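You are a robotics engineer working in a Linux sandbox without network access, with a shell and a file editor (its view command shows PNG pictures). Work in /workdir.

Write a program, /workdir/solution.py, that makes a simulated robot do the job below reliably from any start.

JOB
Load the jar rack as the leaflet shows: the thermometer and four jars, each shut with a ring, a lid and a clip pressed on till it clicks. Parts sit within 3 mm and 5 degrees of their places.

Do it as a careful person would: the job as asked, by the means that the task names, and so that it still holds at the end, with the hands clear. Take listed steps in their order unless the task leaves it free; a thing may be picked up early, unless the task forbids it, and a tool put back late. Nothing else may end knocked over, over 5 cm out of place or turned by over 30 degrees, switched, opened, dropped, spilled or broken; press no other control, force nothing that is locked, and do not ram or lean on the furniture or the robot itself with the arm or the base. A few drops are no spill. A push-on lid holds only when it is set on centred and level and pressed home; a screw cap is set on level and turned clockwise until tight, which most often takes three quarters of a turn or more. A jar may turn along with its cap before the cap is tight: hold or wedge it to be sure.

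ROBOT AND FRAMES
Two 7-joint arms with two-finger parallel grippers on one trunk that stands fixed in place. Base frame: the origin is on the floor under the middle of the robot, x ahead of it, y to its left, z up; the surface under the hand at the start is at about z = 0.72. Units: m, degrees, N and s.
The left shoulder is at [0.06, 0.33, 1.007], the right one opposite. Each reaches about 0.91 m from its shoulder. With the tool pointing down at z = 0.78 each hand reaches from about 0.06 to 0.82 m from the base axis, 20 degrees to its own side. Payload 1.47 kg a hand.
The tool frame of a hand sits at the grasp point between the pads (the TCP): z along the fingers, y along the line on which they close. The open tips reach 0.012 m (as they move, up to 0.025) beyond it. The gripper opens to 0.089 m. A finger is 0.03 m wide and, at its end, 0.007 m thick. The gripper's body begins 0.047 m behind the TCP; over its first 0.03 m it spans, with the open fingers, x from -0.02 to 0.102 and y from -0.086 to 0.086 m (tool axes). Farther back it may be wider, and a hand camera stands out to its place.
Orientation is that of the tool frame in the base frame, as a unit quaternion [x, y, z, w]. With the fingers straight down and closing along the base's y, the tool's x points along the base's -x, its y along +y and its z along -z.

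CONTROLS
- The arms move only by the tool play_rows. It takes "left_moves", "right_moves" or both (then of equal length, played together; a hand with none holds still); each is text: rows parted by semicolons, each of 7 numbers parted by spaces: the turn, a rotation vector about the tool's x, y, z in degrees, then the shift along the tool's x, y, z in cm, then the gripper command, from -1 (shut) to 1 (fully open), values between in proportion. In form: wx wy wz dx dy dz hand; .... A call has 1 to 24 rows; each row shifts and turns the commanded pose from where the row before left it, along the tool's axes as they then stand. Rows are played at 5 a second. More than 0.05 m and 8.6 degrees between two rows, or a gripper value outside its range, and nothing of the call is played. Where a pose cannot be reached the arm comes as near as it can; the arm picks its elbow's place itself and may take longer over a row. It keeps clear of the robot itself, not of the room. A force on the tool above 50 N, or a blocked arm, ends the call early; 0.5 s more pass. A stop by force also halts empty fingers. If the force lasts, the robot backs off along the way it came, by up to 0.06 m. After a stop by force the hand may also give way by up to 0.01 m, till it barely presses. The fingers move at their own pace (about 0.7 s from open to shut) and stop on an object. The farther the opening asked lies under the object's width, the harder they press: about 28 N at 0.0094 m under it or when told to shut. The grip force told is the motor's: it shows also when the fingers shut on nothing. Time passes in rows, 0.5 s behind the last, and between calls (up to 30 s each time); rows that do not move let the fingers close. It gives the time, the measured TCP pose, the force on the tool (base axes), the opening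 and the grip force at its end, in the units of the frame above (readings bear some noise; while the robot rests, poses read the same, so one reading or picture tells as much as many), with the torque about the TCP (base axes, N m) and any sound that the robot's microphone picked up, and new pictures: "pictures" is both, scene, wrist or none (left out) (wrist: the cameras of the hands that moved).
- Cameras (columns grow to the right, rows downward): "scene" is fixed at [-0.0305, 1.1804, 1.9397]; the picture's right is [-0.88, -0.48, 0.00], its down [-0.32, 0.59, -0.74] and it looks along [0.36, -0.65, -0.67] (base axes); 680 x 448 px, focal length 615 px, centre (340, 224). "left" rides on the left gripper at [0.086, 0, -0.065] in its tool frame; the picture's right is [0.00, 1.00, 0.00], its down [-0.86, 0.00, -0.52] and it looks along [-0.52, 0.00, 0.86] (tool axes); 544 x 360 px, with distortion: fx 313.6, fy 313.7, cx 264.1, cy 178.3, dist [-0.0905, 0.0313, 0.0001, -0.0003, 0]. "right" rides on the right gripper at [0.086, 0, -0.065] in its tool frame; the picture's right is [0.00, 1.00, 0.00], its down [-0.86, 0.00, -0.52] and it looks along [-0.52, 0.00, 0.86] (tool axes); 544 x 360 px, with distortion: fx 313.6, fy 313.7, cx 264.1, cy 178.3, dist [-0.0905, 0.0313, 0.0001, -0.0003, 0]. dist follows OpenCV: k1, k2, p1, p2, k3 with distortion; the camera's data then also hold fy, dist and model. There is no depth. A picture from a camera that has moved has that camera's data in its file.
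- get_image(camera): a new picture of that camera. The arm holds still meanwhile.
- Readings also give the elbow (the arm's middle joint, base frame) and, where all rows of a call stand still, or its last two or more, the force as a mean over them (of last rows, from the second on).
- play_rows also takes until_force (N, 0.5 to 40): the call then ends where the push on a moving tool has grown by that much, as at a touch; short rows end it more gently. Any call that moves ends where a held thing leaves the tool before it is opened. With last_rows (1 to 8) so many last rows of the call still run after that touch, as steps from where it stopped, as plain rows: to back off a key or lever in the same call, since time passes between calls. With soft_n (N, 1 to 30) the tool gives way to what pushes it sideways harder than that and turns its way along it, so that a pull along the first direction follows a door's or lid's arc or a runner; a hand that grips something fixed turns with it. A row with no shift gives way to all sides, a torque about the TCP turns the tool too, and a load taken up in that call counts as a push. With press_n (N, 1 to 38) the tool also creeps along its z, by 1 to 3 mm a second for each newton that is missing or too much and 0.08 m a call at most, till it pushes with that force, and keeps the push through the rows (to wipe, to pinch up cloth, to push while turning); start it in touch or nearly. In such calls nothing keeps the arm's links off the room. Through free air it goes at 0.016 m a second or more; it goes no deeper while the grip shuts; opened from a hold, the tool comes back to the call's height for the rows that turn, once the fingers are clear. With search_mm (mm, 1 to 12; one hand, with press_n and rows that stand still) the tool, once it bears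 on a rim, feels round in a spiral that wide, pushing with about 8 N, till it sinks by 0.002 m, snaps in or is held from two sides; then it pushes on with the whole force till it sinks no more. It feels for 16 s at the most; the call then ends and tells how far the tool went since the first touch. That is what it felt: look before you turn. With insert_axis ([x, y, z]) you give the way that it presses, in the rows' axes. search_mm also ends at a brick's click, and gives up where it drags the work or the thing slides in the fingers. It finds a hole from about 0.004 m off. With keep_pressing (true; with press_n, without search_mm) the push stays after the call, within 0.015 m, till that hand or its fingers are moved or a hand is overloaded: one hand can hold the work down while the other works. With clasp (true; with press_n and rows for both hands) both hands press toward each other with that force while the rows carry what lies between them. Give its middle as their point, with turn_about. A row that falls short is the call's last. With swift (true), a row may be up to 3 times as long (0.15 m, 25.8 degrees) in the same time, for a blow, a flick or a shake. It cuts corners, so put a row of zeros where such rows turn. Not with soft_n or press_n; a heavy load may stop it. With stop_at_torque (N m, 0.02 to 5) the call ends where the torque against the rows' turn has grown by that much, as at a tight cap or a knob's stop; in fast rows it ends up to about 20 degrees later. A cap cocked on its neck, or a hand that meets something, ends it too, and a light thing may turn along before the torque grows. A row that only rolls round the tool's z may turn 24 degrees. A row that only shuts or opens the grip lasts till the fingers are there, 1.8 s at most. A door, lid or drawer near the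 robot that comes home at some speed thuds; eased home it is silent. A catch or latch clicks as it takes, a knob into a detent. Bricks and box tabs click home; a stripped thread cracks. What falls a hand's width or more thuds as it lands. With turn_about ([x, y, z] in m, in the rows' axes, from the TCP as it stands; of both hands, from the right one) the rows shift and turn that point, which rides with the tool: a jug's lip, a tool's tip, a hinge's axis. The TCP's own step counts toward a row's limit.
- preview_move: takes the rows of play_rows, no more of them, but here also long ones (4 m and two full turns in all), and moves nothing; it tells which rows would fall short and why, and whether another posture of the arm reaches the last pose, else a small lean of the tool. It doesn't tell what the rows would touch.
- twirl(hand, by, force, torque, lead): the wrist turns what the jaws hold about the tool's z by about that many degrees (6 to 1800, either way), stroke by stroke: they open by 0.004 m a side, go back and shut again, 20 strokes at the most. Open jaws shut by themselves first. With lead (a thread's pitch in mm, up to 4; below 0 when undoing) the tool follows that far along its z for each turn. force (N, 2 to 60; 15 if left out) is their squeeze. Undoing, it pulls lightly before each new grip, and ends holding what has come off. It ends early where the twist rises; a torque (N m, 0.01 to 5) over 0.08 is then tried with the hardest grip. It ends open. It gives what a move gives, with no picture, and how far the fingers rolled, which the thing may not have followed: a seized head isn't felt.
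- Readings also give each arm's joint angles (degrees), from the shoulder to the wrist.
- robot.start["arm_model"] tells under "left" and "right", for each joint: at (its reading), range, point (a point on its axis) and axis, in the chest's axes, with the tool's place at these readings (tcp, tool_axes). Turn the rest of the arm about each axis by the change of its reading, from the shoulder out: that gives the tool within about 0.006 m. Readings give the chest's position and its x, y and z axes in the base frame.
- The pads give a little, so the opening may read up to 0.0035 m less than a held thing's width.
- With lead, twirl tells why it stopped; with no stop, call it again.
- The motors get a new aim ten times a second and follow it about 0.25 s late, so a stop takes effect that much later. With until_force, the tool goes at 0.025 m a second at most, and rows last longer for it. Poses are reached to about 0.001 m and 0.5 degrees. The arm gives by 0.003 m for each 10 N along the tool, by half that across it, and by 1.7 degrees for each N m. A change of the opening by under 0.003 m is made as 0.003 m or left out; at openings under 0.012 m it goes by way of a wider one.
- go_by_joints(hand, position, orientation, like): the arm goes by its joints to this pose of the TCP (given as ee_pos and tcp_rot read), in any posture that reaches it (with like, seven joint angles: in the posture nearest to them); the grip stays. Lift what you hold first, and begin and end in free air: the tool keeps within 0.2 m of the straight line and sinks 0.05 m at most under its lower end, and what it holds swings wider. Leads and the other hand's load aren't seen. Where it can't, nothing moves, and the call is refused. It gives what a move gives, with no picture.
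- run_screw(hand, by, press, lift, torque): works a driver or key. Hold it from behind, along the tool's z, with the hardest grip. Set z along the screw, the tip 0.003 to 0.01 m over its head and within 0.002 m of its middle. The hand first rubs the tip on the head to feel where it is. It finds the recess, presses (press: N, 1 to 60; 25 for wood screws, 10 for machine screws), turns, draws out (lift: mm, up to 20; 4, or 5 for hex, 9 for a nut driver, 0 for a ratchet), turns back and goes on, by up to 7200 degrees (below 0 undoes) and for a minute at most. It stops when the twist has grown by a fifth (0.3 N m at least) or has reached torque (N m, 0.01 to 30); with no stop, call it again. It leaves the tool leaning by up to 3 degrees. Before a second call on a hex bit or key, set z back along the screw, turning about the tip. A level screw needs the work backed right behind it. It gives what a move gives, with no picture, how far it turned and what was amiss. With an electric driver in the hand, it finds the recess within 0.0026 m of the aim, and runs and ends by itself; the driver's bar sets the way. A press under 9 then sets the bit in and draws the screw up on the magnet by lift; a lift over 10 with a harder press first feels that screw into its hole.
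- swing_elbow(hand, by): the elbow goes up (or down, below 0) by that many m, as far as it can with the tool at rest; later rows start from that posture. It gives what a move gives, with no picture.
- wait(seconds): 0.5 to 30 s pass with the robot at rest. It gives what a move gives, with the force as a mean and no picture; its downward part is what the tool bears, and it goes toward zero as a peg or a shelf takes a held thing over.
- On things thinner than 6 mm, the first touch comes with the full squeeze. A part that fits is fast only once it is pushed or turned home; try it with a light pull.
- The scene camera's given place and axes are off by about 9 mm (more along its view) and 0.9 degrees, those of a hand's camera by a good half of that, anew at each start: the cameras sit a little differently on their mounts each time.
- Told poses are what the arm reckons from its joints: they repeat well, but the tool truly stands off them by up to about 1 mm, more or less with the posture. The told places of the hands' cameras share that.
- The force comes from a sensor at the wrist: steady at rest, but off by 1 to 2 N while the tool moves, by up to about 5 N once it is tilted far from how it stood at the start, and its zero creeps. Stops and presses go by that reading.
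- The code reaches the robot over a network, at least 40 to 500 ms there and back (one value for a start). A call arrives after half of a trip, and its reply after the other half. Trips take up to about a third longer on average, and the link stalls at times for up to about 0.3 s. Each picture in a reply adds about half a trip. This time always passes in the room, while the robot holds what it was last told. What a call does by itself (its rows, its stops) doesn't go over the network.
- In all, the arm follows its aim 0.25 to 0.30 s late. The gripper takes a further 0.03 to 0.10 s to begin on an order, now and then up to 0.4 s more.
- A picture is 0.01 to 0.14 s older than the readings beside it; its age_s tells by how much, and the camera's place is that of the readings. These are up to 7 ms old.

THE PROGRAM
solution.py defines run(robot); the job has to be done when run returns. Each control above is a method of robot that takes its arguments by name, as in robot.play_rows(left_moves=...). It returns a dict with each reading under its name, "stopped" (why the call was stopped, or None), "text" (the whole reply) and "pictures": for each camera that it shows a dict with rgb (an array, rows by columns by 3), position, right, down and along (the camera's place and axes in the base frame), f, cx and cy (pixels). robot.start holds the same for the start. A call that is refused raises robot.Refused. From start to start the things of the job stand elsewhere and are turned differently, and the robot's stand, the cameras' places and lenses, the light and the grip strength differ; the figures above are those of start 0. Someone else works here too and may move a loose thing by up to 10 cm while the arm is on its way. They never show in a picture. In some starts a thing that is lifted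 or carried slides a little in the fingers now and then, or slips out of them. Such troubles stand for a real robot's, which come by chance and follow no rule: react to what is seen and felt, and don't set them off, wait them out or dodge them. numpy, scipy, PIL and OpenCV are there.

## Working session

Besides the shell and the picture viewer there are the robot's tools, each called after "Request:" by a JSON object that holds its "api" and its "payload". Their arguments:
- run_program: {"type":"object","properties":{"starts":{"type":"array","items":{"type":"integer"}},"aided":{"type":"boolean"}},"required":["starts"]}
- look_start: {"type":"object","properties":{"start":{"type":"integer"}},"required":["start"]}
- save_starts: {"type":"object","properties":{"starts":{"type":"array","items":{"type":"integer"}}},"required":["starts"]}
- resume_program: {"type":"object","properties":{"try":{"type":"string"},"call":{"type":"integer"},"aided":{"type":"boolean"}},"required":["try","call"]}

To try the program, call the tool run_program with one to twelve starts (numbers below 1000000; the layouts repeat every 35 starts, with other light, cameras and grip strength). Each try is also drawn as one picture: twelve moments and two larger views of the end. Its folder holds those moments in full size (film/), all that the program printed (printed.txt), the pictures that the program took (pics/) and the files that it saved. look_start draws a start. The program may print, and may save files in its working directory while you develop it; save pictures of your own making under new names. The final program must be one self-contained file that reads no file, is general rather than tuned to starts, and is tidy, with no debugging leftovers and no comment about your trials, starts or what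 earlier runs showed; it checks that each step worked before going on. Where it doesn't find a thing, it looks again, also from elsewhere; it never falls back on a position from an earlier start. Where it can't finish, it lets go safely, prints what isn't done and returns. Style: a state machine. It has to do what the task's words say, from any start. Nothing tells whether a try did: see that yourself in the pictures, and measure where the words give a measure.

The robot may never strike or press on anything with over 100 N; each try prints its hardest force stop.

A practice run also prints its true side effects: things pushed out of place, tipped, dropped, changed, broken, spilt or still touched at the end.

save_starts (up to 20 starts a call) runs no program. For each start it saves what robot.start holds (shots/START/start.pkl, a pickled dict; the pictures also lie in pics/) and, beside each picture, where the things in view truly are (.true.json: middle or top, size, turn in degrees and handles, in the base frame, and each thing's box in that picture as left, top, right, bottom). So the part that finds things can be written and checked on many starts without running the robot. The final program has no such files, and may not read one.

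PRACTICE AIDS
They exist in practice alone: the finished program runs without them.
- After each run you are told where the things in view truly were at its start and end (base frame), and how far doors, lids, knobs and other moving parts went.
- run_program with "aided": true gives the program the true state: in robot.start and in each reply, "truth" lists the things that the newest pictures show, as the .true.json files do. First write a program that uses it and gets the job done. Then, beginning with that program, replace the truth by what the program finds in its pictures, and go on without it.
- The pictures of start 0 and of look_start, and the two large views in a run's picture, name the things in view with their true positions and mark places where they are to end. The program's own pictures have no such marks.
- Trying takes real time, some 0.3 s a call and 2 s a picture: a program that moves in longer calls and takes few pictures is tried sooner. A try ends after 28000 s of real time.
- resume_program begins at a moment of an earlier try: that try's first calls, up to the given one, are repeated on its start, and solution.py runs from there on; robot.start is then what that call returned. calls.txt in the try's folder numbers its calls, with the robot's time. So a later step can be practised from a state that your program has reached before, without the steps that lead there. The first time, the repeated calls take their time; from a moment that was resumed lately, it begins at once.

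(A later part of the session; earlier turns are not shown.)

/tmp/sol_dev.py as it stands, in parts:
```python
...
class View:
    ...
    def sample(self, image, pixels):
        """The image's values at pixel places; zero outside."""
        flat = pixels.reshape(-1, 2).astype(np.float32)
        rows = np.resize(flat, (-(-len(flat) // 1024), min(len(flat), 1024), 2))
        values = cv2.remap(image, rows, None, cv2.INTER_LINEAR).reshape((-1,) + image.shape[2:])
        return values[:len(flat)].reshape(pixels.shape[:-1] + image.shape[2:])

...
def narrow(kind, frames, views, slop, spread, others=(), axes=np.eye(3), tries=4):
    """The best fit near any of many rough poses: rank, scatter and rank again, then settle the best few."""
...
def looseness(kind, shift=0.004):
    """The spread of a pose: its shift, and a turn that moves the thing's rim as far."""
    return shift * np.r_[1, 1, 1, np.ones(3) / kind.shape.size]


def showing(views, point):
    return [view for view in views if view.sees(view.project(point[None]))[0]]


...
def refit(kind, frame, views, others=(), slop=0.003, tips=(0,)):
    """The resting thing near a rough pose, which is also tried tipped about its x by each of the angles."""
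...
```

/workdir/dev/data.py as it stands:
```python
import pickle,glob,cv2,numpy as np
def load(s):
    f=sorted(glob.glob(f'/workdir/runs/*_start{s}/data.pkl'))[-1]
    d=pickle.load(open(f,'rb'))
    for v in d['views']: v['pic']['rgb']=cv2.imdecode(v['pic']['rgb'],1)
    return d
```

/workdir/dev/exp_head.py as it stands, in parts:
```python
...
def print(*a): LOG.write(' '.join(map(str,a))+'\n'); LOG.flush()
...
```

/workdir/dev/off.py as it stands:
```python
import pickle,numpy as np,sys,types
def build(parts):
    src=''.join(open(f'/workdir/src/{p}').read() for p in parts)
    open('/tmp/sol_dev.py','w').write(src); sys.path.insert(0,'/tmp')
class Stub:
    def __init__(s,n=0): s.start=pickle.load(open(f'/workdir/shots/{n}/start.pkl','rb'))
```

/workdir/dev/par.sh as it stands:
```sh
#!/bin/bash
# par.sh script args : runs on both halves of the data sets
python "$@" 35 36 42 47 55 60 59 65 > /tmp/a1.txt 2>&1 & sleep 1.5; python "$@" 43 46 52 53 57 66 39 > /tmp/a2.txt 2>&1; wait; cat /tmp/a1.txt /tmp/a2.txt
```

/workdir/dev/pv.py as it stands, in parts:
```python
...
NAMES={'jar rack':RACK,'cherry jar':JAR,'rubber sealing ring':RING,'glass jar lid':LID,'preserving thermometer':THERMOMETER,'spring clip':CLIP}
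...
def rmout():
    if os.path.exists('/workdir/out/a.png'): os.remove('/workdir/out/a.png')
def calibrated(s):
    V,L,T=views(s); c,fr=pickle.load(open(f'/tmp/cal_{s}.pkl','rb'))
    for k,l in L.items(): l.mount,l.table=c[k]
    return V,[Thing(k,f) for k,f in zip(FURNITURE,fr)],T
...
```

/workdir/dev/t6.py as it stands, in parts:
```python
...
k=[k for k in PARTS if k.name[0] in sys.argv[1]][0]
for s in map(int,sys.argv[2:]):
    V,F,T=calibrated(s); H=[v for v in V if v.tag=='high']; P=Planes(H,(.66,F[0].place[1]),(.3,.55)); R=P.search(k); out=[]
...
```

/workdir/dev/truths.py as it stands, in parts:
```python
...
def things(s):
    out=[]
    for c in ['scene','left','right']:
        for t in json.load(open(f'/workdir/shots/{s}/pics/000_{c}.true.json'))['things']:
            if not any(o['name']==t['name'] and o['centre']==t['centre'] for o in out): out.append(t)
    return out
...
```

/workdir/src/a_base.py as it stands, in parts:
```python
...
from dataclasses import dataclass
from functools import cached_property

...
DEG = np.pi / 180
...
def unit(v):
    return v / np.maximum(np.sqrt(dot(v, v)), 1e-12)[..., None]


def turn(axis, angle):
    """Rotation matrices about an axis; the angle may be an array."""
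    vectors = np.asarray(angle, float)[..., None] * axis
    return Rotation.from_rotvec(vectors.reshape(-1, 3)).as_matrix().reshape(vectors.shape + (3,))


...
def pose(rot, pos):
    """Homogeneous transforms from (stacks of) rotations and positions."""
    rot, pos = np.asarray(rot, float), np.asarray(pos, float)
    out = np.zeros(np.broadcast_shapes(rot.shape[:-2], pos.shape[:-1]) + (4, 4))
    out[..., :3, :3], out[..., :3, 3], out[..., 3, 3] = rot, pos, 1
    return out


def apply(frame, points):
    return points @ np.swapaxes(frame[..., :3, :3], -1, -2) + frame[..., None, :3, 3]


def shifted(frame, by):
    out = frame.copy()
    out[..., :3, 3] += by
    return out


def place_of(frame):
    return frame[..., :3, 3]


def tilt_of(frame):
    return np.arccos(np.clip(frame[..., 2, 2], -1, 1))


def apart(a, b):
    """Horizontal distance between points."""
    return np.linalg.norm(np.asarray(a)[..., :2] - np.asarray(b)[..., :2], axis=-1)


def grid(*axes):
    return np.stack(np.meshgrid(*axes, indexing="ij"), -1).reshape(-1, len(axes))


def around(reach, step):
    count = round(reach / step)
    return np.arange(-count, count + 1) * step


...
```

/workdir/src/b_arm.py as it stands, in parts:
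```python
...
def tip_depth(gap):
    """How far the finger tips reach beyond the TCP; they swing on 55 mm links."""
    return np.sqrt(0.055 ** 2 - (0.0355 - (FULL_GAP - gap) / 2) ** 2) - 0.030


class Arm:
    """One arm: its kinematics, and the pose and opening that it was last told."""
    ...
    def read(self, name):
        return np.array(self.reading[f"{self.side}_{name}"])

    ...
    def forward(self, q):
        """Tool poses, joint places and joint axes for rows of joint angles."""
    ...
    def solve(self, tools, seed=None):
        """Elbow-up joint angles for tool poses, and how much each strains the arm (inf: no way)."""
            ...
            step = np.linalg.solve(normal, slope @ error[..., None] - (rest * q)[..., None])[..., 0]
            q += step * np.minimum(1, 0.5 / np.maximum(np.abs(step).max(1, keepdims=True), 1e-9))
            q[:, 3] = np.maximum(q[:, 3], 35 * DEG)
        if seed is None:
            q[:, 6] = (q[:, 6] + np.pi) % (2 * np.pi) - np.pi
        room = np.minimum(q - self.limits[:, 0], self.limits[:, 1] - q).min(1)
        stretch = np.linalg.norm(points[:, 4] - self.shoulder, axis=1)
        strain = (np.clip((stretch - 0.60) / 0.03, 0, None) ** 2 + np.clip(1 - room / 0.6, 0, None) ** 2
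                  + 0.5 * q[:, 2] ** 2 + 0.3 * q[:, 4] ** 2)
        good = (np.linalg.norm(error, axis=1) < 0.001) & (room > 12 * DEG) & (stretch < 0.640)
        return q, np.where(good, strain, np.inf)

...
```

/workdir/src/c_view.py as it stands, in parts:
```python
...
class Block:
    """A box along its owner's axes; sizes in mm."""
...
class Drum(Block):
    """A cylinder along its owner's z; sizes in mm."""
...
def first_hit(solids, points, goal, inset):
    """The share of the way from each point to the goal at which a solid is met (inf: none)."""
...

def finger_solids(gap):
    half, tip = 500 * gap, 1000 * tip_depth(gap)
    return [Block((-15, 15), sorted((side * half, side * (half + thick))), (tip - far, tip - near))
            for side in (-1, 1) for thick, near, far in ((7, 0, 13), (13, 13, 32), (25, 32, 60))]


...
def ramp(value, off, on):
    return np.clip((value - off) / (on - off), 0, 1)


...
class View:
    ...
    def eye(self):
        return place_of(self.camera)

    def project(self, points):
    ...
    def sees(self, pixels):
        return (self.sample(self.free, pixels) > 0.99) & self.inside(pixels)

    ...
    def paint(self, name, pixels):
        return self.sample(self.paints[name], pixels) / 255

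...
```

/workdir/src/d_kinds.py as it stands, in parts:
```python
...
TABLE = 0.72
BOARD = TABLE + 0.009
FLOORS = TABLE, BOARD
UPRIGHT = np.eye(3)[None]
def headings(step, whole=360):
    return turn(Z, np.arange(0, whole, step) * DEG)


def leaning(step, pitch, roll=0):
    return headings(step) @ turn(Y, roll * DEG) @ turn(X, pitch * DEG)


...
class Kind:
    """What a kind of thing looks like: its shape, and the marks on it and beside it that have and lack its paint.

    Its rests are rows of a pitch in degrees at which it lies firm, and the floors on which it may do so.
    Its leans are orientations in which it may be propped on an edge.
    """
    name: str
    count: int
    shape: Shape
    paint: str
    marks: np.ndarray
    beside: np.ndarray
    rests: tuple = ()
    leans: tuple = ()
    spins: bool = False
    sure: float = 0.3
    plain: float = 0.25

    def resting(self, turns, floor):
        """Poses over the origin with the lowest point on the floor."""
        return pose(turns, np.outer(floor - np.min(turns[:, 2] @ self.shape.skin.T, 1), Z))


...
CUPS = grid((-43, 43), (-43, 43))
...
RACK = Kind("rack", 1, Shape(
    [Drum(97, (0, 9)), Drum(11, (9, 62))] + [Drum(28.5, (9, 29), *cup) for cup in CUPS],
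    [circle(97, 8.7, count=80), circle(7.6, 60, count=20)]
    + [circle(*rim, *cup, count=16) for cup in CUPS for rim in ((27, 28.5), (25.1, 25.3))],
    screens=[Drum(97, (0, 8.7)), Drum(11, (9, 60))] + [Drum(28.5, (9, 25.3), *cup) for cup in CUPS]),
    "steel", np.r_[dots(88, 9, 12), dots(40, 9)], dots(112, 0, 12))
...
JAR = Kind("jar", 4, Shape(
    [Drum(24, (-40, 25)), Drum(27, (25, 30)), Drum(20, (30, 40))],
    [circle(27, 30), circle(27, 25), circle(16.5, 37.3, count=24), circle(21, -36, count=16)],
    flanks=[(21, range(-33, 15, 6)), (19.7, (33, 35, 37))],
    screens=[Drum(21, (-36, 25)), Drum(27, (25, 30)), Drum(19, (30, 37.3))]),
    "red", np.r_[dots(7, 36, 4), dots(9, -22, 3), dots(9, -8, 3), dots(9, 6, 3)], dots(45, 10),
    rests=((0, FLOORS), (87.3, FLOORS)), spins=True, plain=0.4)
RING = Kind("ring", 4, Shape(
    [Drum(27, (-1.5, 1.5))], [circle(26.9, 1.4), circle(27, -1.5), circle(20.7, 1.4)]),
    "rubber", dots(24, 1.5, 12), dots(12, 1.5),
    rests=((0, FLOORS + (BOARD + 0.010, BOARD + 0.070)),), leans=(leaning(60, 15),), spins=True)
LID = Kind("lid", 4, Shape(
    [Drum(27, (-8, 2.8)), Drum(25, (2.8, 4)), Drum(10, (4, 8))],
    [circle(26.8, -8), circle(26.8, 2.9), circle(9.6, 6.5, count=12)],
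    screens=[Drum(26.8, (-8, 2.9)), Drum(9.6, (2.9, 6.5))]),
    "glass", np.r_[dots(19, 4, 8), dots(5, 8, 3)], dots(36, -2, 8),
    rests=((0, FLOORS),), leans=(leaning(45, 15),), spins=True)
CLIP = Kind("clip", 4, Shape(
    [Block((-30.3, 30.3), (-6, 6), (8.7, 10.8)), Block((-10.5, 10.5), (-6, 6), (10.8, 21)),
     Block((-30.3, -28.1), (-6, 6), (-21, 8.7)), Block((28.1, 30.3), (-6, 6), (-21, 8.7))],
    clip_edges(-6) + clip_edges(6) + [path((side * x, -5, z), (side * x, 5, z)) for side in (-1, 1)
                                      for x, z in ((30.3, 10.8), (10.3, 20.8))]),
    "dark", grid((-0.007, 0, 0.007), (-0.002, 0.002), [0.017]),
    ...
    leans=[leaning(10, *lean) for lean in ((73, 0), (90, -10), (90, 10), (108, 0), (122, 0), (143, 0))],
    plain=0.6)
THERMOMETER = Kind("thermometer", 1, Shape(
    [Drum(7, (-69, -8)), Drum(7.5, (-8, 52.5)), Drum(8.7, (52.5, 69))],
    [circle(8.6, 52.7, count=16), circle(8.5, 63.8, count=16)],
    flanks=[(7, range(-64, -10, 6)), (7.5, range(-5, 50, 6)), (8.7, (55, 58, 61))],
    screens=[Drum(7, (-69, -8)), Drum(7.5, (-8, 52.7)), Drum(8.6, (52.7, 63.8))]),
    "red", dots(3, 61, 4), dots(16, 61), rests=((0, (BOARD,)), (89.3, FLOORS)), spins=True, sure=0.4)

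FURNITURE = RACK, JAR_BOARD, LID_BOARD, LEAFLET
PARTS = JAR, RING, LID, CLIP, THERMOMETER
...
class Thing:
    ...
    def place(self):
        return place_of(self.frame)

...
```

View /workdir/out/a.png

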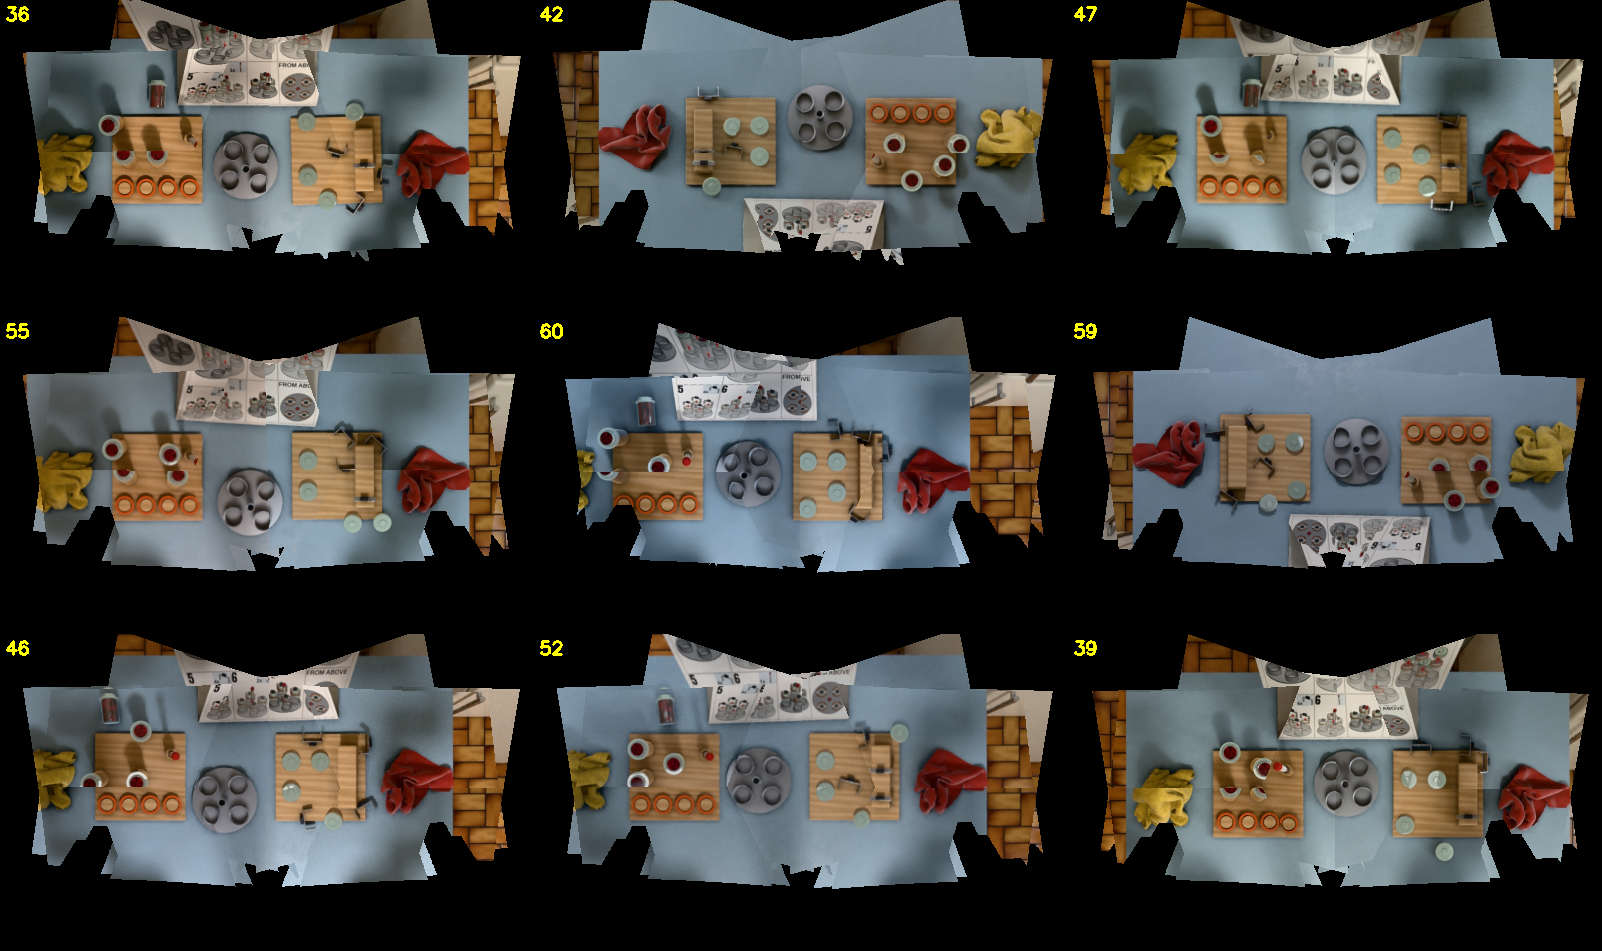

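```bash
cd /workdir
cat > src/f_plan.py <<'E'


# ---------------------------------------------------------------- room for the hand

HOVER = 0.07
HAND_BODY = np.concatenate([solid.skin(0.016) for solid in (
    Block((-22, 33), (-52, 52), (-100, -47)), Block((-38, 40), (-52, 52), (-145, -100)),
    Block((-57, -30), (-18, 18), (-120, -72)), Block((38, 72), (-15, 15), (-125, -90)),
    Block((72, 103), (-15, 15), (-100, -59)), Block((103, 116), (-15, 15), (-100, -75)),
    Drum(42, (-200, -145)), Drum(55, (-300, -200)))])


@cache
def hand_cloud(width, slack):
    """The hand while it opens from a width by a slack a side: points, and the room they need beside and below."""
    fingers = finger_solids(width, slack)
    gap = 1000 * (width + 2 * slack)
    knuckles = [Block((-10, 10), sorted((side * 500 * width, side * (58 + gap / 3))), (-75, -24 - 370 * width))
                for side in (-1, 1)]
    return [(np.concatenate([solid.skin(0.004) for solid in fingers[::3]]), 0.0015, 0.0),
            (np.concatenate([solid.skin(0.007) for solid in fingers[1::3] + fingers[2::3] + knuckles]), 0.003, 0.002),
            (HAND_BODY, 0.0075, 0.003)]


class Ground:
    """The height of everything on the table, as a map."""
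    CELL = 0.0015
    XS, YS = np.arange(0.05, 1.2, CELL), around(0.95, CELL)

    def __init__(self, clutter, things=()):
        self.height = np.broadcast_to(clutter, (len(self.XS), len(self.YS))).astype(np.float32)
        self.widened = [self.height]
        for thing in things:
            solids, inverse = thing.kind.shape.solids, np.linalg.inv(thing.frame)
            i, j = self.cells(apply(thing.frame, np.concatenate([solid.corners for solid in solids])))
            rows, columns = slice(max(i.min() - 1, 0), i.max() + 2), slice(max(j.min() - 1, 0), j.max() + 2)
            tops, patch = grid(self.XS[rows], self.YS[columns], [TABLE + 0.5]), self.height[rows, columns]
            hit = first_hit(solids, apply(inverse, tops), apply(inverse, tops - 0.5 * Z), -0.0002)
            patch[:] = np.maximum(patch, TABLE + 0.5 - 0.0002 - 0.5 * hit.reshape(patch.shape))

    def cells(self, points):
        return tuple(np.clip((points[..., i] - axis[0]) / self.CELL + 0.5, 0, len(axis) - 1).astype(int)
                     for i, axis in enumerate((self.XS, self.YS)))

    def under(self, points, margin):
        """The greatest height within a margin of each point."""
        steps = round(margin / self.CELL)
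        while len(self.widened) <= steps:
            brush = cv2.getStructuringElement(cv2.MORPH_CROSS if len(self.widened) % 2 == 0 else cv2.MORPH_RECT, (3, 3))
            self.widened.append(cv2.dilate(self.widened[-1], brush))
        return self.widened[steps][self.cells(points)]

    def clearance(self, tools, cloud):
        """How far each pose could sink before the cloud lacks room; only the sign counts once it is below zero."""
        room = np.full(len(tools), np.inf)
        for points, beside, below in cloud:
            alive = np.flatnonzero(room > 0)
            for first in range(0, len(alive), 200):
                part = alive[first:first + 200]
                places = apply(tools[part], points)
                room[part] = np.minimum(room[part], np.min(places[..., 2] - self.under(places, beside), 1) - below)
        return room

    def strain(self, arm, tools):
        """As Arm.solve, but also without a way where the forearm would come near something."""
        q, strain = arm.solve(tools)
        joints = arm.forward(q)[1]
        forearm = joints[:, 4, None] + np.linspace(0, 1, 7)[:, None] * (joints[:, 3] - joints[:, 4])[:, None]
        clear = np.all(forearm[..., 2] - 0.07 > self.under(forearm, 0.03), 1)
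        return q, np.where(clear, strain, np.inf)

    def open_spots(self, count=7):
        """Flat places with much room round them, within easy reach."""
        height = self.height[::4, ::4]
        brush = cv2.getStructuringElement(cv2.MORPH_ELLIPSE, (21, 21))
        flat = (cv2.dilate(height, brush) - cv2.erode(height, brush) < 0.001) & (height < BOARD + 0.001)
        room = ndimage.distance_transform_edt(height < BOARD + 0.004) * 4 * self.CELL
        spots = np.c_[grid(self.XS[::4], self.YS[::4]), height.ravel()]
        merit = np.where(flat, np.minimum(room, 0.16), -np.inf).ravel() - 0.3 * apart(spots, (0.5, 0))
        found = []
        while len(found) < count and np.isfinite(merit.max()):
            found.append(spots[np.argmax(merit)])
            merit[apart(spots, found[-1]) < 0.12] = -np.inf
        return found


def find_clutter(views, things):
    """Heights for whatever else covers the table, and for all that is not seen to be table."""
    points = grid(Ground.XS[::4], Ground.YS[::4], [TABLE])
    known = Ground(TABLE, things).under(points, 0.012) > TABLE + 0.001
    bare = known | np.any([(view.paint("table", pixels) > 0.3) & view.sees(pixels)
                           for view in views for pixels in [view.project(points)]], 0)
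    covered = ndimage.binary_opening(~bare.reshape(-1, len(Ground.YS[::4])), np.ones((5, 5)))
    rise = np.minimum(ndimage.distance_transform_edt(covered) * 4 * Ground.CELL * 0.8, 0.05)
    return TABLE + np.kron(rise, np.ones((4, 4)))[:len(Ground.XS), :len(Ground.YS)]


# ---------------------------------------------------------------- grips

@dataclass(eq=False)
class Hold:
    """Two faces of a thing for the pads (sizes in mm).

    The jaws close along the axis across the middle; the hand comes from the given angles round that axis.
    The face holds samples of the faces, of which the pads should cover as many as wanted.
    """
    axis: np.ndarray
    middle: tuple
    width: float
    face: np.ndarray
    wanted: int
    angles: range
    cost: float = 0.0
    seats: bool = True


def rim_hold(width, low, high, wanted, angles, cost=0.0, seats=True):
    return Hold(Y, (0, 0, (low + high) / 2), width, grid([0], [0], np.arange(low + 0.25, high, 0.5)),
                2 * wanted, angles, cost, seats)


HOLDS = {
    JAR: [rim_hold(54, 25, 30, 5, range(-40, 41, 10)), rim_hold(48, -22, 18, 24, range(-150, 151, 10), 0.5)],
    RING: [rim_hold(54, -1.5, 1.5, 3, range(-35, 36, 7))],
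    LID: [rim_hold(54, -8, 2.8, 8, range(-40, 41, 8)), rim_hold(20, 4, 8, 3, range(-10, 11, 10), 1.5)],
    CLIP: [Hold(Y, (0, 0, 15), 12, grid(around(10, 2), [0], np.arange(10, 21, 2)), 45, range(-40, 41, 10)),
           Hold(X, (0, 0, -3), 60.6, grid([0], around(5, 1), np.arange(-19, 10, 2)), 50, range(-180, 180, 10), 0.5),
           Hold(Z, (0, 0, 14.85), 12.3, grid(around(10, 2), around(5, 1), [14.85]), 70,
                (*range(-110, -69, 10), *range(70, 111, 10)), 0.3, False)],
    THERMOMETER: [rim_hold(17.2, 52.5, 64, 11, range(-40, 41, 10)), rim_hold(15, 15, 45, 20, range(-120, 121, 10), 1)]}


class Grips:
    """All grips on a kind of thing: the tool's pose in the thing's frame, the hold, and how poor the grip is."""

    def __init__(self, kind):
        turns, rows = [], []
        places = grid(around(12, 4), (-6, -3, 0, 2, 4, 6, 8, 11, 14, 18)) / 1000
        for index, hold in enumerate(HOLDS[kind]):
            width, front = hold.width / 1000, X if hold.axis is Z else -Z
            for angle, flip in product(hold.angles, (1,) if kind.spins or hold.axis is not X else (1, -1)):
                closing, along = flip * hold.axis, turn(hold.axis, angle * DEG) @ front
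                rot = np.c_[np.cross(closing, along), closing, along]
                middles = np.c_[places[:, 0], 0 * places[:, 0], tip_depth(width) - places[:, 1]]
                tools = pose(rot, np.array(hold.middle) / 1000 - middles @ rot.T)
                x, _, z = np.moveaxis(apply(np.linalg.inv(tools), hold.face / 1000), -1, 0)
                cover = np.sum((np.abs(x) < 0.013) & (np.abs(tip_depth(width) - 0.014 - z) < 0.013), 1) / hold.wanted
                skin = apply(np.linalg.inv(tools), kind.shape.skin)
                blocked = np.any([np.all((skin > solid.low + 0.0004) & (skin < solid.high - 0.0004), -1).any(1)
                                  for solid in finger_solids(width + 0.0004, 0.003) + [PALM]], 0)
                cost = hold.cost + 2 * np.clip(1 - cover, 0, 1) ** 2 + (places[:, 0] / 0.025) ** 2
                rows += [(tool, len(turns), index, poor) for tool, poor, good
                         in zip(tools, cost, (cover > 0.35) & ~blocked) if good]
                turns.append(pose(rot, np.array(hold.middle) / 1000 - 0.012 * along))
        self.kind, self.turns = kind, np.array(turns)
        self.tools, self.turn, self.hold, self.cost = map(np.array, zip(*rows))
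        self.seats = np.array([hold.seats for hold in HOLDS[kind]])[self.hold]
        self.spins = pose(headings(15 if kind.spins else 180), 0 * Z)

    def options(self, frames, arms, ground, failures=()):
        """The cost of each grip for each resting pose and arm, and the spin of the thing that gives it."""
        frames = frames[:, None] @ self.spins
        rough = frames[:, :, None] @ self.turns
        down = rough[..., 2, 2] < -np.cos(66 * DEG)
        down &= np.abs(rough[..., 2, 1]) < np.sin(24 * DEG)
        strain = np.full((len(arms),) + down.shape, np.inf)
        for own, arm in zip(strain, arms):
            near = down & (np.linalg.norm(place_of(rough) - 0.25 * rough[..., :3, 2] - arm.shoulder, axis=-1) < 0.65)
            if near.any():
                own[near] = ground.strain(arm, shifted(rough[near], 0.04 * Z))[1]
        strain = (strain + 0.8 * (1 + rough[..., 2, 2]) + 2 * rough[..., 2, 1] ** 2)[..., self.turn]
        cramp = np.full(strain.shape[1:], np.inf)
        for index, hold in enumerate(HOLDS[self.kind]):
            which = np.nonzero(np.isfinite(strain).any(0) & (self.hold == index))
            tools = frames[which[:2]] @ self.tools[which[2]]
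            room = ground.clearance(tools, hand_cloud(hold.width / 1000, SLACKS[-1]))
            fits = room > 0.0007
            cost = np.where(fits, 0.8 * ramp(room, 0.0025, 0.0007), np.inf)
            cost[fits] += 0.5 * (ground.clearance(tools[fits], hand_cloud(hold.width / 1000, SLACKS[1])) < 0.0007)
            for failure in failures:
                cost += 1.5 * ((np.linalg.norm(place_of(tools) - place_of(failure), axis=1) < 0.02)
                               & (np.sum(tools[:, :3, :3] * failure[:3, :3], (1, 2)) > 2.85))
            cramp[which] = cost
        cost = np.moveaxis(strain + cramp, 0, 1)
        return cost.min(2), cost.argmin(2)


PALM = Block((-25, 36), (-55, 55), (-100, -43))
SLACKS = 0.010, 0.0065, 0.0035
grips_on = cache(Grips)


@dataclass(eq=False)
class Move:
    """One pick and place: to a seat, or (seat None) to a free spot for a better grip."""
    thing: Thing
    arm: Arm
    hold: Hold
    grip: np.ndarray
    source: np.ndarray
    target: np.ndarray
    seat: int
    cost: float


def levelled(thing):
    """The thing's frame; if it is round, spun so that its x is level."""
    frame = thing.frame
    if not thing.kind.spins or tilt_of(frame) < 0.01:
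        return frame
    level = unit(np.cross(Z, frame[:3, 2]))
    return pose(np.c_[level, np.cross(frame[:3, 2], level), frame[:3, 2]], thing.place)


def plan_move(things, seats, arms, ground_without, failures):
    """The first move of the cheapest way to bring one of the things to one of the seats, or None."""
    kind, ground = things[0].kind, ground_without(None)
    grips = grips_on(kind)
    step_cost = 2 + grips.cost
    sources = np.array([levelled(thing) for thing in things])
    picks, pick_spins = map(np.concatenate, zip(*[grips.options(source[None], arms, ground_without(thing), failures)
                                                  for thing, source in zip(things, sources)]))
    targets = np.array(list(seats.values()))
    places, place_spins = grips.options(shifted(targets, kind.drop * Z), arms, ground, failures)
    places = np.where(grips.seats, places, np.inf)
    hardest = np.argsort(-np.minimum(places.min((1, 2)), 99) * np.isfinite(places.min((1, 2))))[0]
    onward = np.where(np.arange(len(targets)) == hardest, 0, np.inf)
    if np.min(picks.min(0) + places[hardest] + step_cost) > 5:
        stages = np.concatenate([shifted(kind.resting(turns, spot[2]), spot * (1, 1, 0))
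                                 for spot in ground.open_spots() for turns in kind.stands])
        more, more_spins = grips.options(stages, arms, ground, failures)
        targets, places, place_spins = (np.concatenate(both) for both in
                                        ((targets, stages), (places, more), (place_spins, more_spins)))
        onward = np.r_[onward, np.full(len(stages), np.inf)]
        for _ in range(3):
            ahead = np.min(places + onward[:, None, None], 0) + step_cost
            onward[len(seats):] = np.min(more + ahead, (1, 2))
    ahead = places + onward[:, None, None]
    total = picks + ahead.min(0) + step_cost
    if not np.isfinite(total.min()):
        return None
    thing, arm, grip = np.unravel_index(np.argmin(total), total.shape)
    target = np.argmin(ahead[:, arm, grip])
    return Move(things[thing], arms[arm], HOLDS[kind][grips.hold[grip]], grips.tools[grip],
                sources[thing] @ grips.spins[pick_spins[thing, arm, grip]],
                targets[target] @ grips.spins[place_spins[target, arm, grip]],
                list(seats)[target] if target < len(seats) else None, total.min())
E
python - <<'E'
p='/workdir/src/c_view.py'; s=open(p).read()
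s=s.replace('''def finger_solids(gap):
    half, tip = 500 * gap, 1000 * tip_depth(gap)
    return [Block((-15, 15), sorted((side * half, side * (half + thick))), (tip - far, tip - near))''','''def finger_solids(gap, slack=0.0):
    half, tip = 500 * gap, 1000 * tip_depth(gap)
    return [Block((-15, 15), sorted((side * half, side * (half + thick + 1000 * slack))), (tip - far, tip - near))''')
open(p,'w').write(s)
p='/workdir/src/a_base.py'; s=open(p).read()
s=s.replace("from functools import cached_property","from functools import cache, cached_property\nfrom itertools import product")
open(p,'w').write(s)
p='/workdir/src/b_arm.py'; s=open(p).read()
s=s.replace("+ 0.5 * q[:, 2] ** 2 + 0.3 * q[:, 4] ** 2)","+ 0.5 * q[:, 2] ** 2 + 0.3 * q[:, 4] ** 2 + np.clip(1 - np.abs(q[:, 5]) / 0.35, 0, None))")
open(p,'w').write(s)
p='/workdir/src/d_kinds.py'; s=open(p).read()
s=s.replace("    leans: tuple = ()\n","    leans: tuple = ()\n    stands: tuple = (UPRIGHT,)\n    drop: float = 0.0\n")
s=s.replace("rests=((0, FLOORS), (87.3, FLOORS)), spins=True, plain=0.4)","rests=((0, FLOORS), (87.3, FLOORS)), stands=(UPRIGHT, leaning(30, 87.3)), spins=True, plain=0.4)")
s=s.replace("leans=(leaning(60, 15),), spins=True)","leans=(leaning(60, 15),), drop=0.004, spins=True)")
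s=s.replace("    plain=0.6)","    stands=(headings(30, 180), leaning(30, 90)), plain=0.6)")
s=s.replace("(89.3, FLOORS)), spins=True, sure=0.4)","(89.3, FLOORS)),\n    stands=(leaning(30, 89.3),), spins=True, sure=0.4)")
open(p,'w').write(s)
E
cd dev; cat > t9.py <<'E'
from pv import *
for s in map(int,sys.argv[1:]):
    V,F,T=calibrated(s); H=[v for v in V if v.tag=='high']; Lo=[v for v in V if v.tag=='low']; things=[]
    for t in T:
        k=NAMES[t['name']]; c=np.array(t['centre'])
        if k in (RACK,CLIP): continue
        if t['tilt']==0: things.append(Thing(k,pose(np.eye(3),c)))
        else: things.append(narrow(k,pose(leaning(10,t['tilt']),c),showing(H+Lo,c),.002,looseness(k)*.2,F))
    for f0,sc in pickle.load(open(f'/tmp/parts_{s}_jlclow.pkl','rb'))['clip'][:4]:
        c=place_of(f0); S=showing(Lo,c); S.sort(key=lambda v:apart(v.eye,c))
        if sc>.38 and abs(c[1]-F[2].place[1])<.25: things.append(refit(CLIP,f0,S[:4],F,tips=np.array([0,-12,12,-24,24])*DEG))
    cl=find_clutter(H,F+things)
    pickle.dump(([(t.kind.name,t.frame) for t in F+things],cl.astype(np.float32)),open(f'/tmp/scene_{s}.pkl','wb'))
E
./par.sh t9.py; cat > t10.py <<'E'
from pv import *
KN={k.name:k for k in FURNITURE+PARTS}
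SEAT={JAR:.049,RING:.0805,LID:.089,CLIP:.090,THERMOMETER:.078}
for s in map(int,sys.argv[1:]):
    th,cl=pickle.load(open(f'/tmp/scene_{s}.pkl','rb')); things=[Thing(KN[n],f) for n,f in th]; rack=things[0]
    rb=Stub(s%35); arms=[Arm(rb,x) for x in('left','right')]; out=[]; t0=time.time(); done=[]
    R=max(rack.frame[:3,:3]@headings(90),key=lambda r:r[1,0])
    for k in PARTS:
        seats={i:pose(R,apply(rack.frame,np.r_[c/1000,SEAT[k]][None])[0]) for i,c in enumerate(CUPS if k.count==4 else CUPS[:1]*0)}; out.append('\n   '+k.name[:4])
        for n in range(14):
            loose=[t for t in things if t.kind is k and t not in done]
            if not loose: break
            m=plan_move(loose,seats,arms,lambda x:Ground(cl,[t for t in things if t is not x]),())
            if m is None: out.append('NOWAY%s'%[(t.place*1000).round().tolist() for t in loose]); break
            tl=lambda f:round(np.arccos(-(f@m.grip)[2,2])/DEG*np.sign((f@m.grip)[2,0]+1e-6))
            out.append('%s%d:%d>%d%s(%.1f)'%(m.arm.side[0],HOLDS[k].index(m.hold),tl(m.source),tl(m.target),'' if m.seat is not None else 'st%d'%round(tilt_of(m.target)/DEG),m.cost))
            m.thing.frame=m.target
            if m.seat is not None: done.append(m.thing); del seats[m.seat]
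    print(s,'%.0fs'%(time.time()-t0),' '.join(out),flush=True)
E
python t10.py 36
```

```text
36 59s 
   jar l0:10>10(2.0) l0:0>0(2.0) l0:10>10(2.0) l1:36>33st87(5.9) r0:57>-30(2.6) 
   ring l0:-7>-7(2.1) l0:0>0(2.1) l0:0>0(2.1) l0:0>0(2.1) 
   lid l0:8>8(2.4) l0:8>8(2.4) r0:16>16(2.5) r0:19>32(2.9) 
   clip r0:20>20(2.4) l1:60>-30(5.0) r1:-26>60(4.8) l2:23>10st90(6.4) r1:60>-30(3.9) 
   ther l0:0>0(2.0)
```

```bash
cd /workdir; python - <<'E'
p='src/f_plan.py'; s=open(p).read()
s=s.replace('''    The face holds samples of the faces, of which the pads should cover as many as wanted.
''','''    The face holds samples of the faces, of which the pads should cover as many as wanted.
    The hold bears the thing up to the given tilt.
''')
s=s.replace("    seats: bool = True\n\n\ndef rim_hold(width, low, high, wanted, angles, cost=0.0, seats=True):","    seats: bool = True\n    tilt: float = 181\n\n\ndef rim_hold(width, low, high, wanted, angles, **more):")
s=s.replace("2 * wanted, angles, cost, seats)","2 * wanted, angles, **more)")
s=s.replace("rim_hold(54, 25, 30, 5, range(-40, 41, 10)), rim_hold(48, -22, 18, 24, range(-150, 151, 10), 0.5)]","rim_hold(54, 25, 30, 5, range(-40, 41, 10), tilt=25),\n          rim_hold(48, -22, 18, 24, range(-150, 151, 10), cost=0.5)]")
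s=s.replace("range(-10, 11, 10), 1.5)","range(-10, 11, 10), cost=1.5)")
s=s.replace("range(-40, 41, 10)), rim_hold(15, 15, 45, 20, range(-120, 121, 10), 1)]}","range(-40, 41, 10)),\n                  rim_hold(15, 15, 45, 20, range(-120, 121, 10), cost=1)]}")
s=s.replace("which = np.nonzero(np.isfinite(strain).any(0) & (self.hold == index))","borne = tilt_of(frames)[..., None] < hold.tilt * DEG\n            which = np.nonzero(np.isfinite(strain).any(0) & (self.hold == index) & borne)")
open(p,'w').write(s)
E
cd dev; timeout 570 ./par.sh t10.py | tr -d '\n' | sed 's/\([0-9][0-9] [0-9]*s \)/\n\1/g; s/   */ /g'
```

```text
35 54s jar l0:20>20(2.1) l0:20>20(2.1) l0:10>10(2.0) l0:10>10(2.0) ring l0:14>14(2.4) r0:14>14(2.3) l0:7>7(2.1) l0:0>0(2.1) lid l0:16>16(2.5) r0:16>16(2.5) r0:0>0(2.1) r0:8>8(2.4) clip l1:60>-30(3.7) r2:-10>0st90(6.3) r1:60>-30(3.9) r1:12>30st90(7.2) l1:60>-30(3.9) NOWAY[[752.0, -205.0, 730.0]] ther l0:10>10(2.0)
36 61s jar l0:10>10(2.0) l0:0>0(2.0) l0:10>10(2.0) l1:53>53st87(6.2) l1:-27>60(3.0) ring l0:-7>-7(2.1) l0:0>0(2.1) l0:0>0(2.1) l0:0>0(2.1) lid l0:8>8(2.4) l0:8>8(2.4) r0:16>16(2.5) r0:19>32(2.9) clip r0:20>20(2.4) l1:60>-30(5.0) r1:-26>60(4.8) l2:23>10st90(6.4) r1:60>-30(3.9) ther l0:0>0(2.0)
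42 31s jar r0:40>40(2.5) r0:30>30(2.3) r0:20>20(2.1) r0:10>10(2.0) ring r0:35>35(2.9) r0:28>28(2.6) r0:21>21(2.4) r0:14>14(2.3) lid l0:-25>-40(3.1) r0:32>32(3.0) l0:24>24(2.8) l0:32>32(3.0) clip l1:50>50(3.4) l0:0>0st0(4.8) r1:30>30(2.8) l1:31>-40(3.4) l2:0>0st90(6.6) l1:-40>50(4.2) ther r0:30>30(2.3)/workdir/dev/t10.py:15: RuntimeWarning: invalid value encountered in arccos tl=lambda f:round(np.arccos(-(f@m.grip)[2,2])/DEG*np.sign((f@m.grip)[2,0]+1e-6))Traceback (most recent call last): File "/workdir/dev/t10.py", line 16, in <module> out.append('%s%d:%d>%d%s(%.1f)'%(m.arm.side[0],HOLDS[k].index(m.hold),tl(m.source),tl(m.target),'' if m.seat is not None else 'st%d'%round(tilt_of(m.target)/DEG),m.cost)) ~~^^^^^^^^^^ File "/workdir/dev/t10.py", line 15, in <lambda> tl=lambda f:round(np.arccos(-(f@m.grip)[2,2])/DEG*np.sign((f@m.grip)[2,0]+1e-6)) ~~~~~^^^^^^^^^^^^^^^^^^^^^^^^^^^^^^^^^^^^^^^^^^^^^^^^^^^^^^^^^^^^^^^ValueError: cannot convert float NaN to integer
43 58s jar l0:20>20(2.1) l0:10>10(2.0) l0:0>0(2.0) l1:23>23st87(5.9) l1:-27>60(3.1) ring l0:14>14(2.4) l0:7>7(2.1) l0:0>0(2.1) l0:0>0(2.1) lid l0:16>16(2.6) l0:24>24(2.8) r0:8>8(2.4) r0:16>16(2.6) clip r2:11>0st90(6.4) r1:60>-30(3.8) NOWAY[[764.0, -157.0, 740.0]] ther l0:0>0(2.0)
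46 56s jar l0:0>0(2.0) l0:0>0(2.0) l0:30>30(2.3) l1:56>53st87(6.8) r1:47>-40(3.4) ring l0:0>0(2.1) l0:0>0(2.1) l0:0>0(2.1) l0:0>0(2.1) lid r0:3>-16(2.5) r0:8>8(2.4) l0:16>16(2.5) r0:16>16(2.6) clip r1:60>-30(3.9) r1:50>-40(4.2) r1:0>0st90(6.8) l1:60>-30(4.3) NOWAY[[772.0, -294.0, 737.0]] ther l0:10>10(2.0)
52 70s jar l0:10>10(2.0) l0:10>10(2.0) l0:20>20(2.1) l1:62>63st87(6.5) r1:-27>60(3.1) ring l0:14>14(2.3) l0:7>7(2.2) l0:0>0(2.1) l0:0>0(2.1) lid l0:16>16(2.6) l0:16>16(2.6) r0:24>24(2.8) r0:23>32(2.9) clip r1:40>40(3.1) r0:0>0st0(4.5) l1:10>10(2.5) r2:0>0st90(5.9) l1:-30>60(3.6) NOWAY[[789.0, -185.0, 735.0]] ther l0:10>10(2.0)
53 77s jar l0:20>20(2.1) l0:10>10(2.0) l0:0>0(2.0) l1:23>23st87(5.8) l1:-27>60(3.1) ring r0:14>14(2.3) l0:7>7(2.1) l0:0>0(2.1) l0:0>0(2.1) lid r0:8>8(2.4) r0:16>16(2.5) r0:0>0(2.1) r0:4>-8(2.4) clip r1:-2>0st90(6.3) r1:60>-30(3.8) r2:10>10st90(6.4) r1:60>-30(3.9) r1:10>10st90(6.5) l1:60>-30(3.9) r2:-13>10st90(7.1) r1:60>-30(3.9) ther l0:10>10(2.0)
57 57s jar l0:0>0(2.0) l0:0>0(2.0) l0:10>10(2.0) l1:36>33st87(6.4) r1:-27>60(3.1) ring l0:0>0(2.1) l0:0>0(2.1) l0:7>7(2.1) l0:0>0(2.1) lid r0:0>0(2.1) r0:0>0(2.1) r0:0>0(2.1) r0:7>-8(2.4) clip r1:60>-30(3.9) r1:50>-40(4.3) r1:19>20st90(7.1) l1:50>-40(4.0) NOWAY[[767.0, -314.0, 730.0]] ther l0:10>10(2.0)
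66 57s jar l0:0>0(2.0) l0:0>0(2.0) l0:10>10(2.0) l1:37>33st87(6.2) r1:-27>60(3.0) ring l0:0>0(2.1) l0:0>0(2.1) l0:0>0(2.1) l0:0>0(2.1) lid r0:8>8(2.4) r0:16>16(2.6) r0:8>8(2.4) r0:0>0(2.1) clip r1:30>-60(4.2) r1:-26>60st0(6.1) l0:0>0(2.0) r2:-20>-20st90(6.9) r1:60>-30(3.9) r1:30>-60(4.6) ther l0:0>0(2.0)
39 44s jar l0:20>20(2.1) l0:30>30(2.3) l0:10>10(2.0) l0:10>10(2.0) ring l0:14>14(2.3) r0:21>21(2.4) l0:-14>-14(2.3) l0:0>0(2.1) lid r0:16>16(2.5) r0:-16>-16(2.6) r0:0>0(2.1) r0:0>0(2.1) clip r1:-16>-20(2.7) r1:13>30st90(7.3) l1:50>-40(3.9) NOWAY[[767.0, -394.0, 732.0], [719.0, -443.0, 736.0]] ther l0:20>20(2.1)
```

```bash
cd /workdir/dev; sed -i 's/np.arccos(-(f@m.grip)\[2,2\])/np.arccos(np.clip(-(f@m.grip)[2,2],-1,1))/' t10.py; cat > t11.py <<'E'
from pv import *
KN={k.name:k for k in FURNITURE+PARTS}; rmout(); ims=[]; im2=[]
for s,c in ((35,(752,-205)),(43,(764,-157)),(46,(772,-294)),(52,(789,-185)),(57,(767,-314)),(39,(767,-394)),(39,(719,-443))):
    th,cl=pickle.load(open(f'/tmp/scene_{s}.pkl','rb')); things=[Thing(KN[n],f) for n,f in th]; c=np.r_[np.array(c)/1000,.735]
    V,F,T=calibrated(s); S=[v for v in V if v.tag=='low']; v=min(S,key=lambda v:apart(v.eye,c))
    P=grid(c[0]-around(.09,.0008),c[1]-around(.09,.0008),[.735]); n=int(len(P)**.5); P=P.reshape(n,n,3)
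    h=Ground(cl,things).under(P,0); ims.append(cv2.applyColorMap(np.clip((h-.72)*5000,0,255).astype(np.uint8),cv2.COLORMAP_TURBO))
    im2.append(np.clip(v.sample(v.smooth,v.project(P))*110/np.median(v.smooth),0,255).astype(np.uint8)[...,::-1])
cv2.imwrite('/workdir/out/a.png',np.vstack([np.hstack(ims),np.hstack(im2)]))
E
python t11.py
```

```text
(no output)
```

View /workdir/out/a.png

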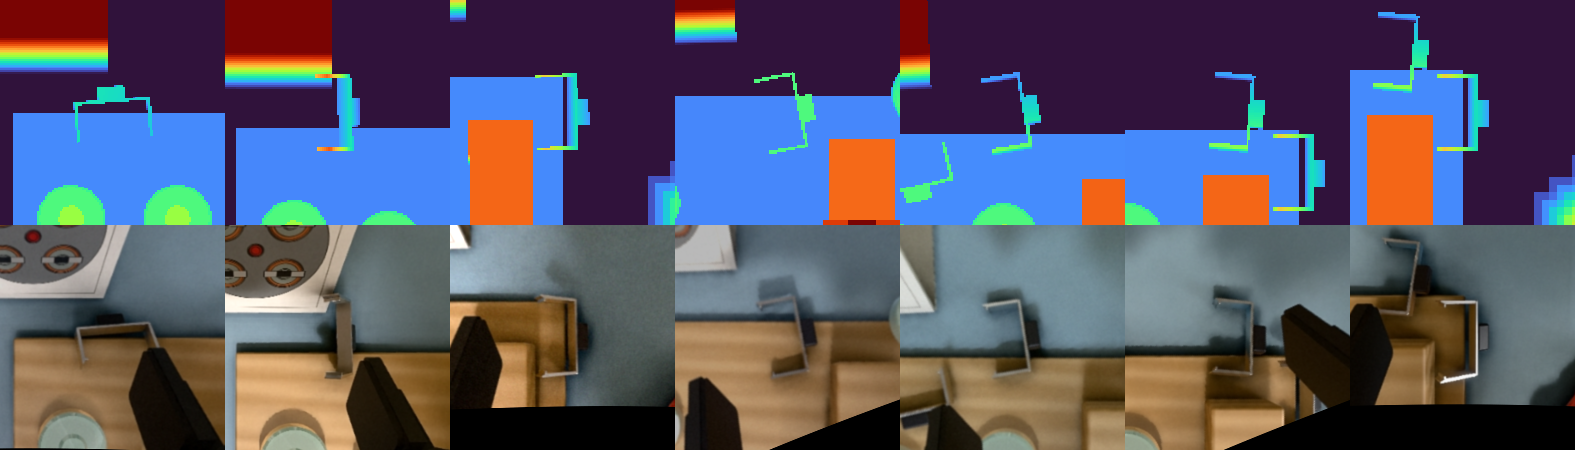

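```bash
cd /workdir; python - <<'E'
p='src/f_plan.py'; s=open(p).read()
old=s[s.index("    CLIP: [Hold(Y"):s.index("    THERMOMETER: [")]
s=s.replace(old,'''    CLIP: [Hold(Y, (0, 0, 15), 12, BLOCK_SIDE, 45, range(-40, 41, 10)),
           Hold(X, (0, 0, -3), 60.6, grid([0], around(5, 1), np.arange(-19, 10, 2)), 50, range(-180, 180, 10), 0.5),
           Hold(Z, (0, 0, 14.85), 12.3, grid(around(10, 2), around(5, 1), [14.85]), 70,
                (*range(-140, -39, 10), *range(40, 141, 10)), 0.3, False),
           Hold(Y, (0, 0, 15), 12, BLOCK_SIDE, 45, range(140, 221, 10), 1, False),
           Hold(X, (29.2, 0, -8), 2.2, grid([29.2], around(5, 1), np.arange(-19, 6, 2)), 60, range(40, 321, 10), 2, False)],
''')
s=s.replace("HOLDS = {","BLOCK_SIDE = grid(around(10, 2), [0], np.arange(10, 21, 2))\nHOLDS = {")
s=s.replace("product(hold.angles, (1,) if kind.spins or hold.axis is not X else (1, -1))","product(hold.angles, (1,) if kind.spins or hold.axis is Y else (1, -1))")
s=s.replace("< np.sin(24 * DEG)","< np.sin(42 * DEG)")
s=s.replace('''            room = ground.clearance(tools, hand_cloud(hold.width / 1000, SLACKS[-1]))
            fits = room > 0.0007
''','''            room = ground.room_to_grip(tools, hold.width / 1000, SLACKS[-1])
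            fits = room > 0.0007
''')
s=s.replace("(ground.clearance(tools[fits], hand_cloud(hold.width / 1000, SLACKS[1])) < 0.0007)","(ground.room_to_grip(tools[fits], hold.width / 1000, SLACKS[1]) < 0.0007)")
s=s.replace('''    def strain(self, arm, tools):''','''    def room_to_grip(self, tools, width, slack):
        """The hand's clearance at gripping poses and on its way into them."""
        room = self.clearance(tools, hand_cloud(width, slack))
        slanted = (room > 0) & (np.abs(tools[:, 2, 1]) > 0.1)
        room[slanted] = np.minimum(room[slanted], self.clearance(backed_off(tools[slanted]), hand_cloud(width, slack)))
        return room

    def strain(self, arm, tools):''')
s=s.replace('''class Ground:''','''def backed_off(tools, by=0.02):
    """Tool poses drawn back along the pads, as nearly upward as may be."""
    closing = tools[..., :3, 1]
    return shifted(tools, by * unit(Z - closing * closing[..., 2:]))


class Ground:''')
open(p,'w').write(s)
E
cd dev; python - <<'E'
s=open('t10.py').read()
s=s.replace("for s in map(int,sys.argv[1:]):","for s in map(int,sys.argv[2:]):")
s=s.replace("        for n in range(14):","        if k.name[0] not in sys.argv[1]:\n            for t,f in zip([t for t in things if t.kind is k],seats.values()): t.frame=f\n            out.pop(); continue\n        for n in range(14):").replace("'\\n   '+k.name[:4]","k.name[:4]")
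open('t10.py','w').write(s)
E
timeout 570 ./par.sh t10.py c
```

```text
35 48s clip l1:60>-30(3.7) r2:10>0st90(6.3) l1:60>-30(3.8) r1:12>30st90(7.2) l1:60>-30(3.9) NOWAY[[752.0, -205.0, 730.0]]
36 33s clip r0:20>20(2.4) l1:60>-30(5.0) r1:-26>60(4.8) l2:23>10st90(6.4) r1:60>-30(3.9)
42 22s clip l1:50>50(3.4) l0:0>0st0(4.8) r1:30>30(2.8) l1:31>-40(3.4) l2:0>0st90(6.5) l1:-40>50(4.2)
47 31s clip r1:-20>-20(2.6) r1:5>0st90(6.4) l1:60>-30(3.9) r1:30>-60(5.5)
55 39s clip r0:20>20(2.5) r2:0>0st90(6.2) r1:60>-30(3.9) r1:-10>-10st90(6.5) r1:60>-30(4.0) r2:20>20st90(6.9) l1:60>-30(3.8)
60 42s clip l1:50>-40(4.3) r1:30>-60(5.0) r1:7>-10st90(6.3) r1:60>-30(3.8) r2:24>40st90(8.5) l1:60>-30(4.3)
59 28s clip l1:0>0st90(6.6) l1:50>-40(4.1) l2:1>0st90(7.5) r1:50>-40(4.9) l1:39>40st90(8.3) l1:60>-30(3.9) l4:21>20st90(9.9) l1:60>-30(3.9)
65 27s clip l2:0>0st90(6.1) l1:60>-30(3.8) l2:12>0st90(6.6) l1:-40>50(4.3) l1:1>10st90(6.3) l1:60>-30(3.8) l1:20>20st90(7.1) l1:60>-30(4.1)
43 34s clip r2:11>0st90(6.4) r1:60>-30(3.8) NOWAY[[764.0, -157.0, 740.0]]
46 32s clip r1:60>-30(3.9) r1:50>-40(4.2) r1:0>0st90(6.8) l1:60>-30(4.3) NOWAY[[772.0, -294.0, 737.0]]
52 51s clip r1:40>40(3.1) r0:0>0st0(4.5) l1:10>10(2.5) r2:0>0st90(5.9) l1:-30>60(3.6) r2:30>30st90(7.6) r1:60>-30(3.8)
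53 56s clip r1:-2>0st90(6.3) r1:60>-30(3.8) r2:10>10st90(6.4) r1:60>-30(3.9) r1:10>10st90(6.5) l1:60>-30(3.9) r2:13>-10st90(6.8) r1:60>-30(3.9)
57 27s clip r1:60>-30(3.9) r1:50>-40(4.3) r1:19>20st90(7.1) l1:50>-40(4.0) r2:18>30st90(7.5) l1:60>-30(4.2)
66 30s clip r1:30>-60(4.2) r1:-26>60st0(6.1) l0:0>0(2.0) r2:20>20st90(6.9) r1:60>-30(3.9) r1:30>-60(4.6)
39 48s clip r1:-16>-20(2.7) r1:13>30st90(7.3) l1:50>-40(3.9) r2:17>30st90(7.6) l1:60>-30(4.1) r4:-2>30st90(8.7) l1:60>-30(3.9)
```

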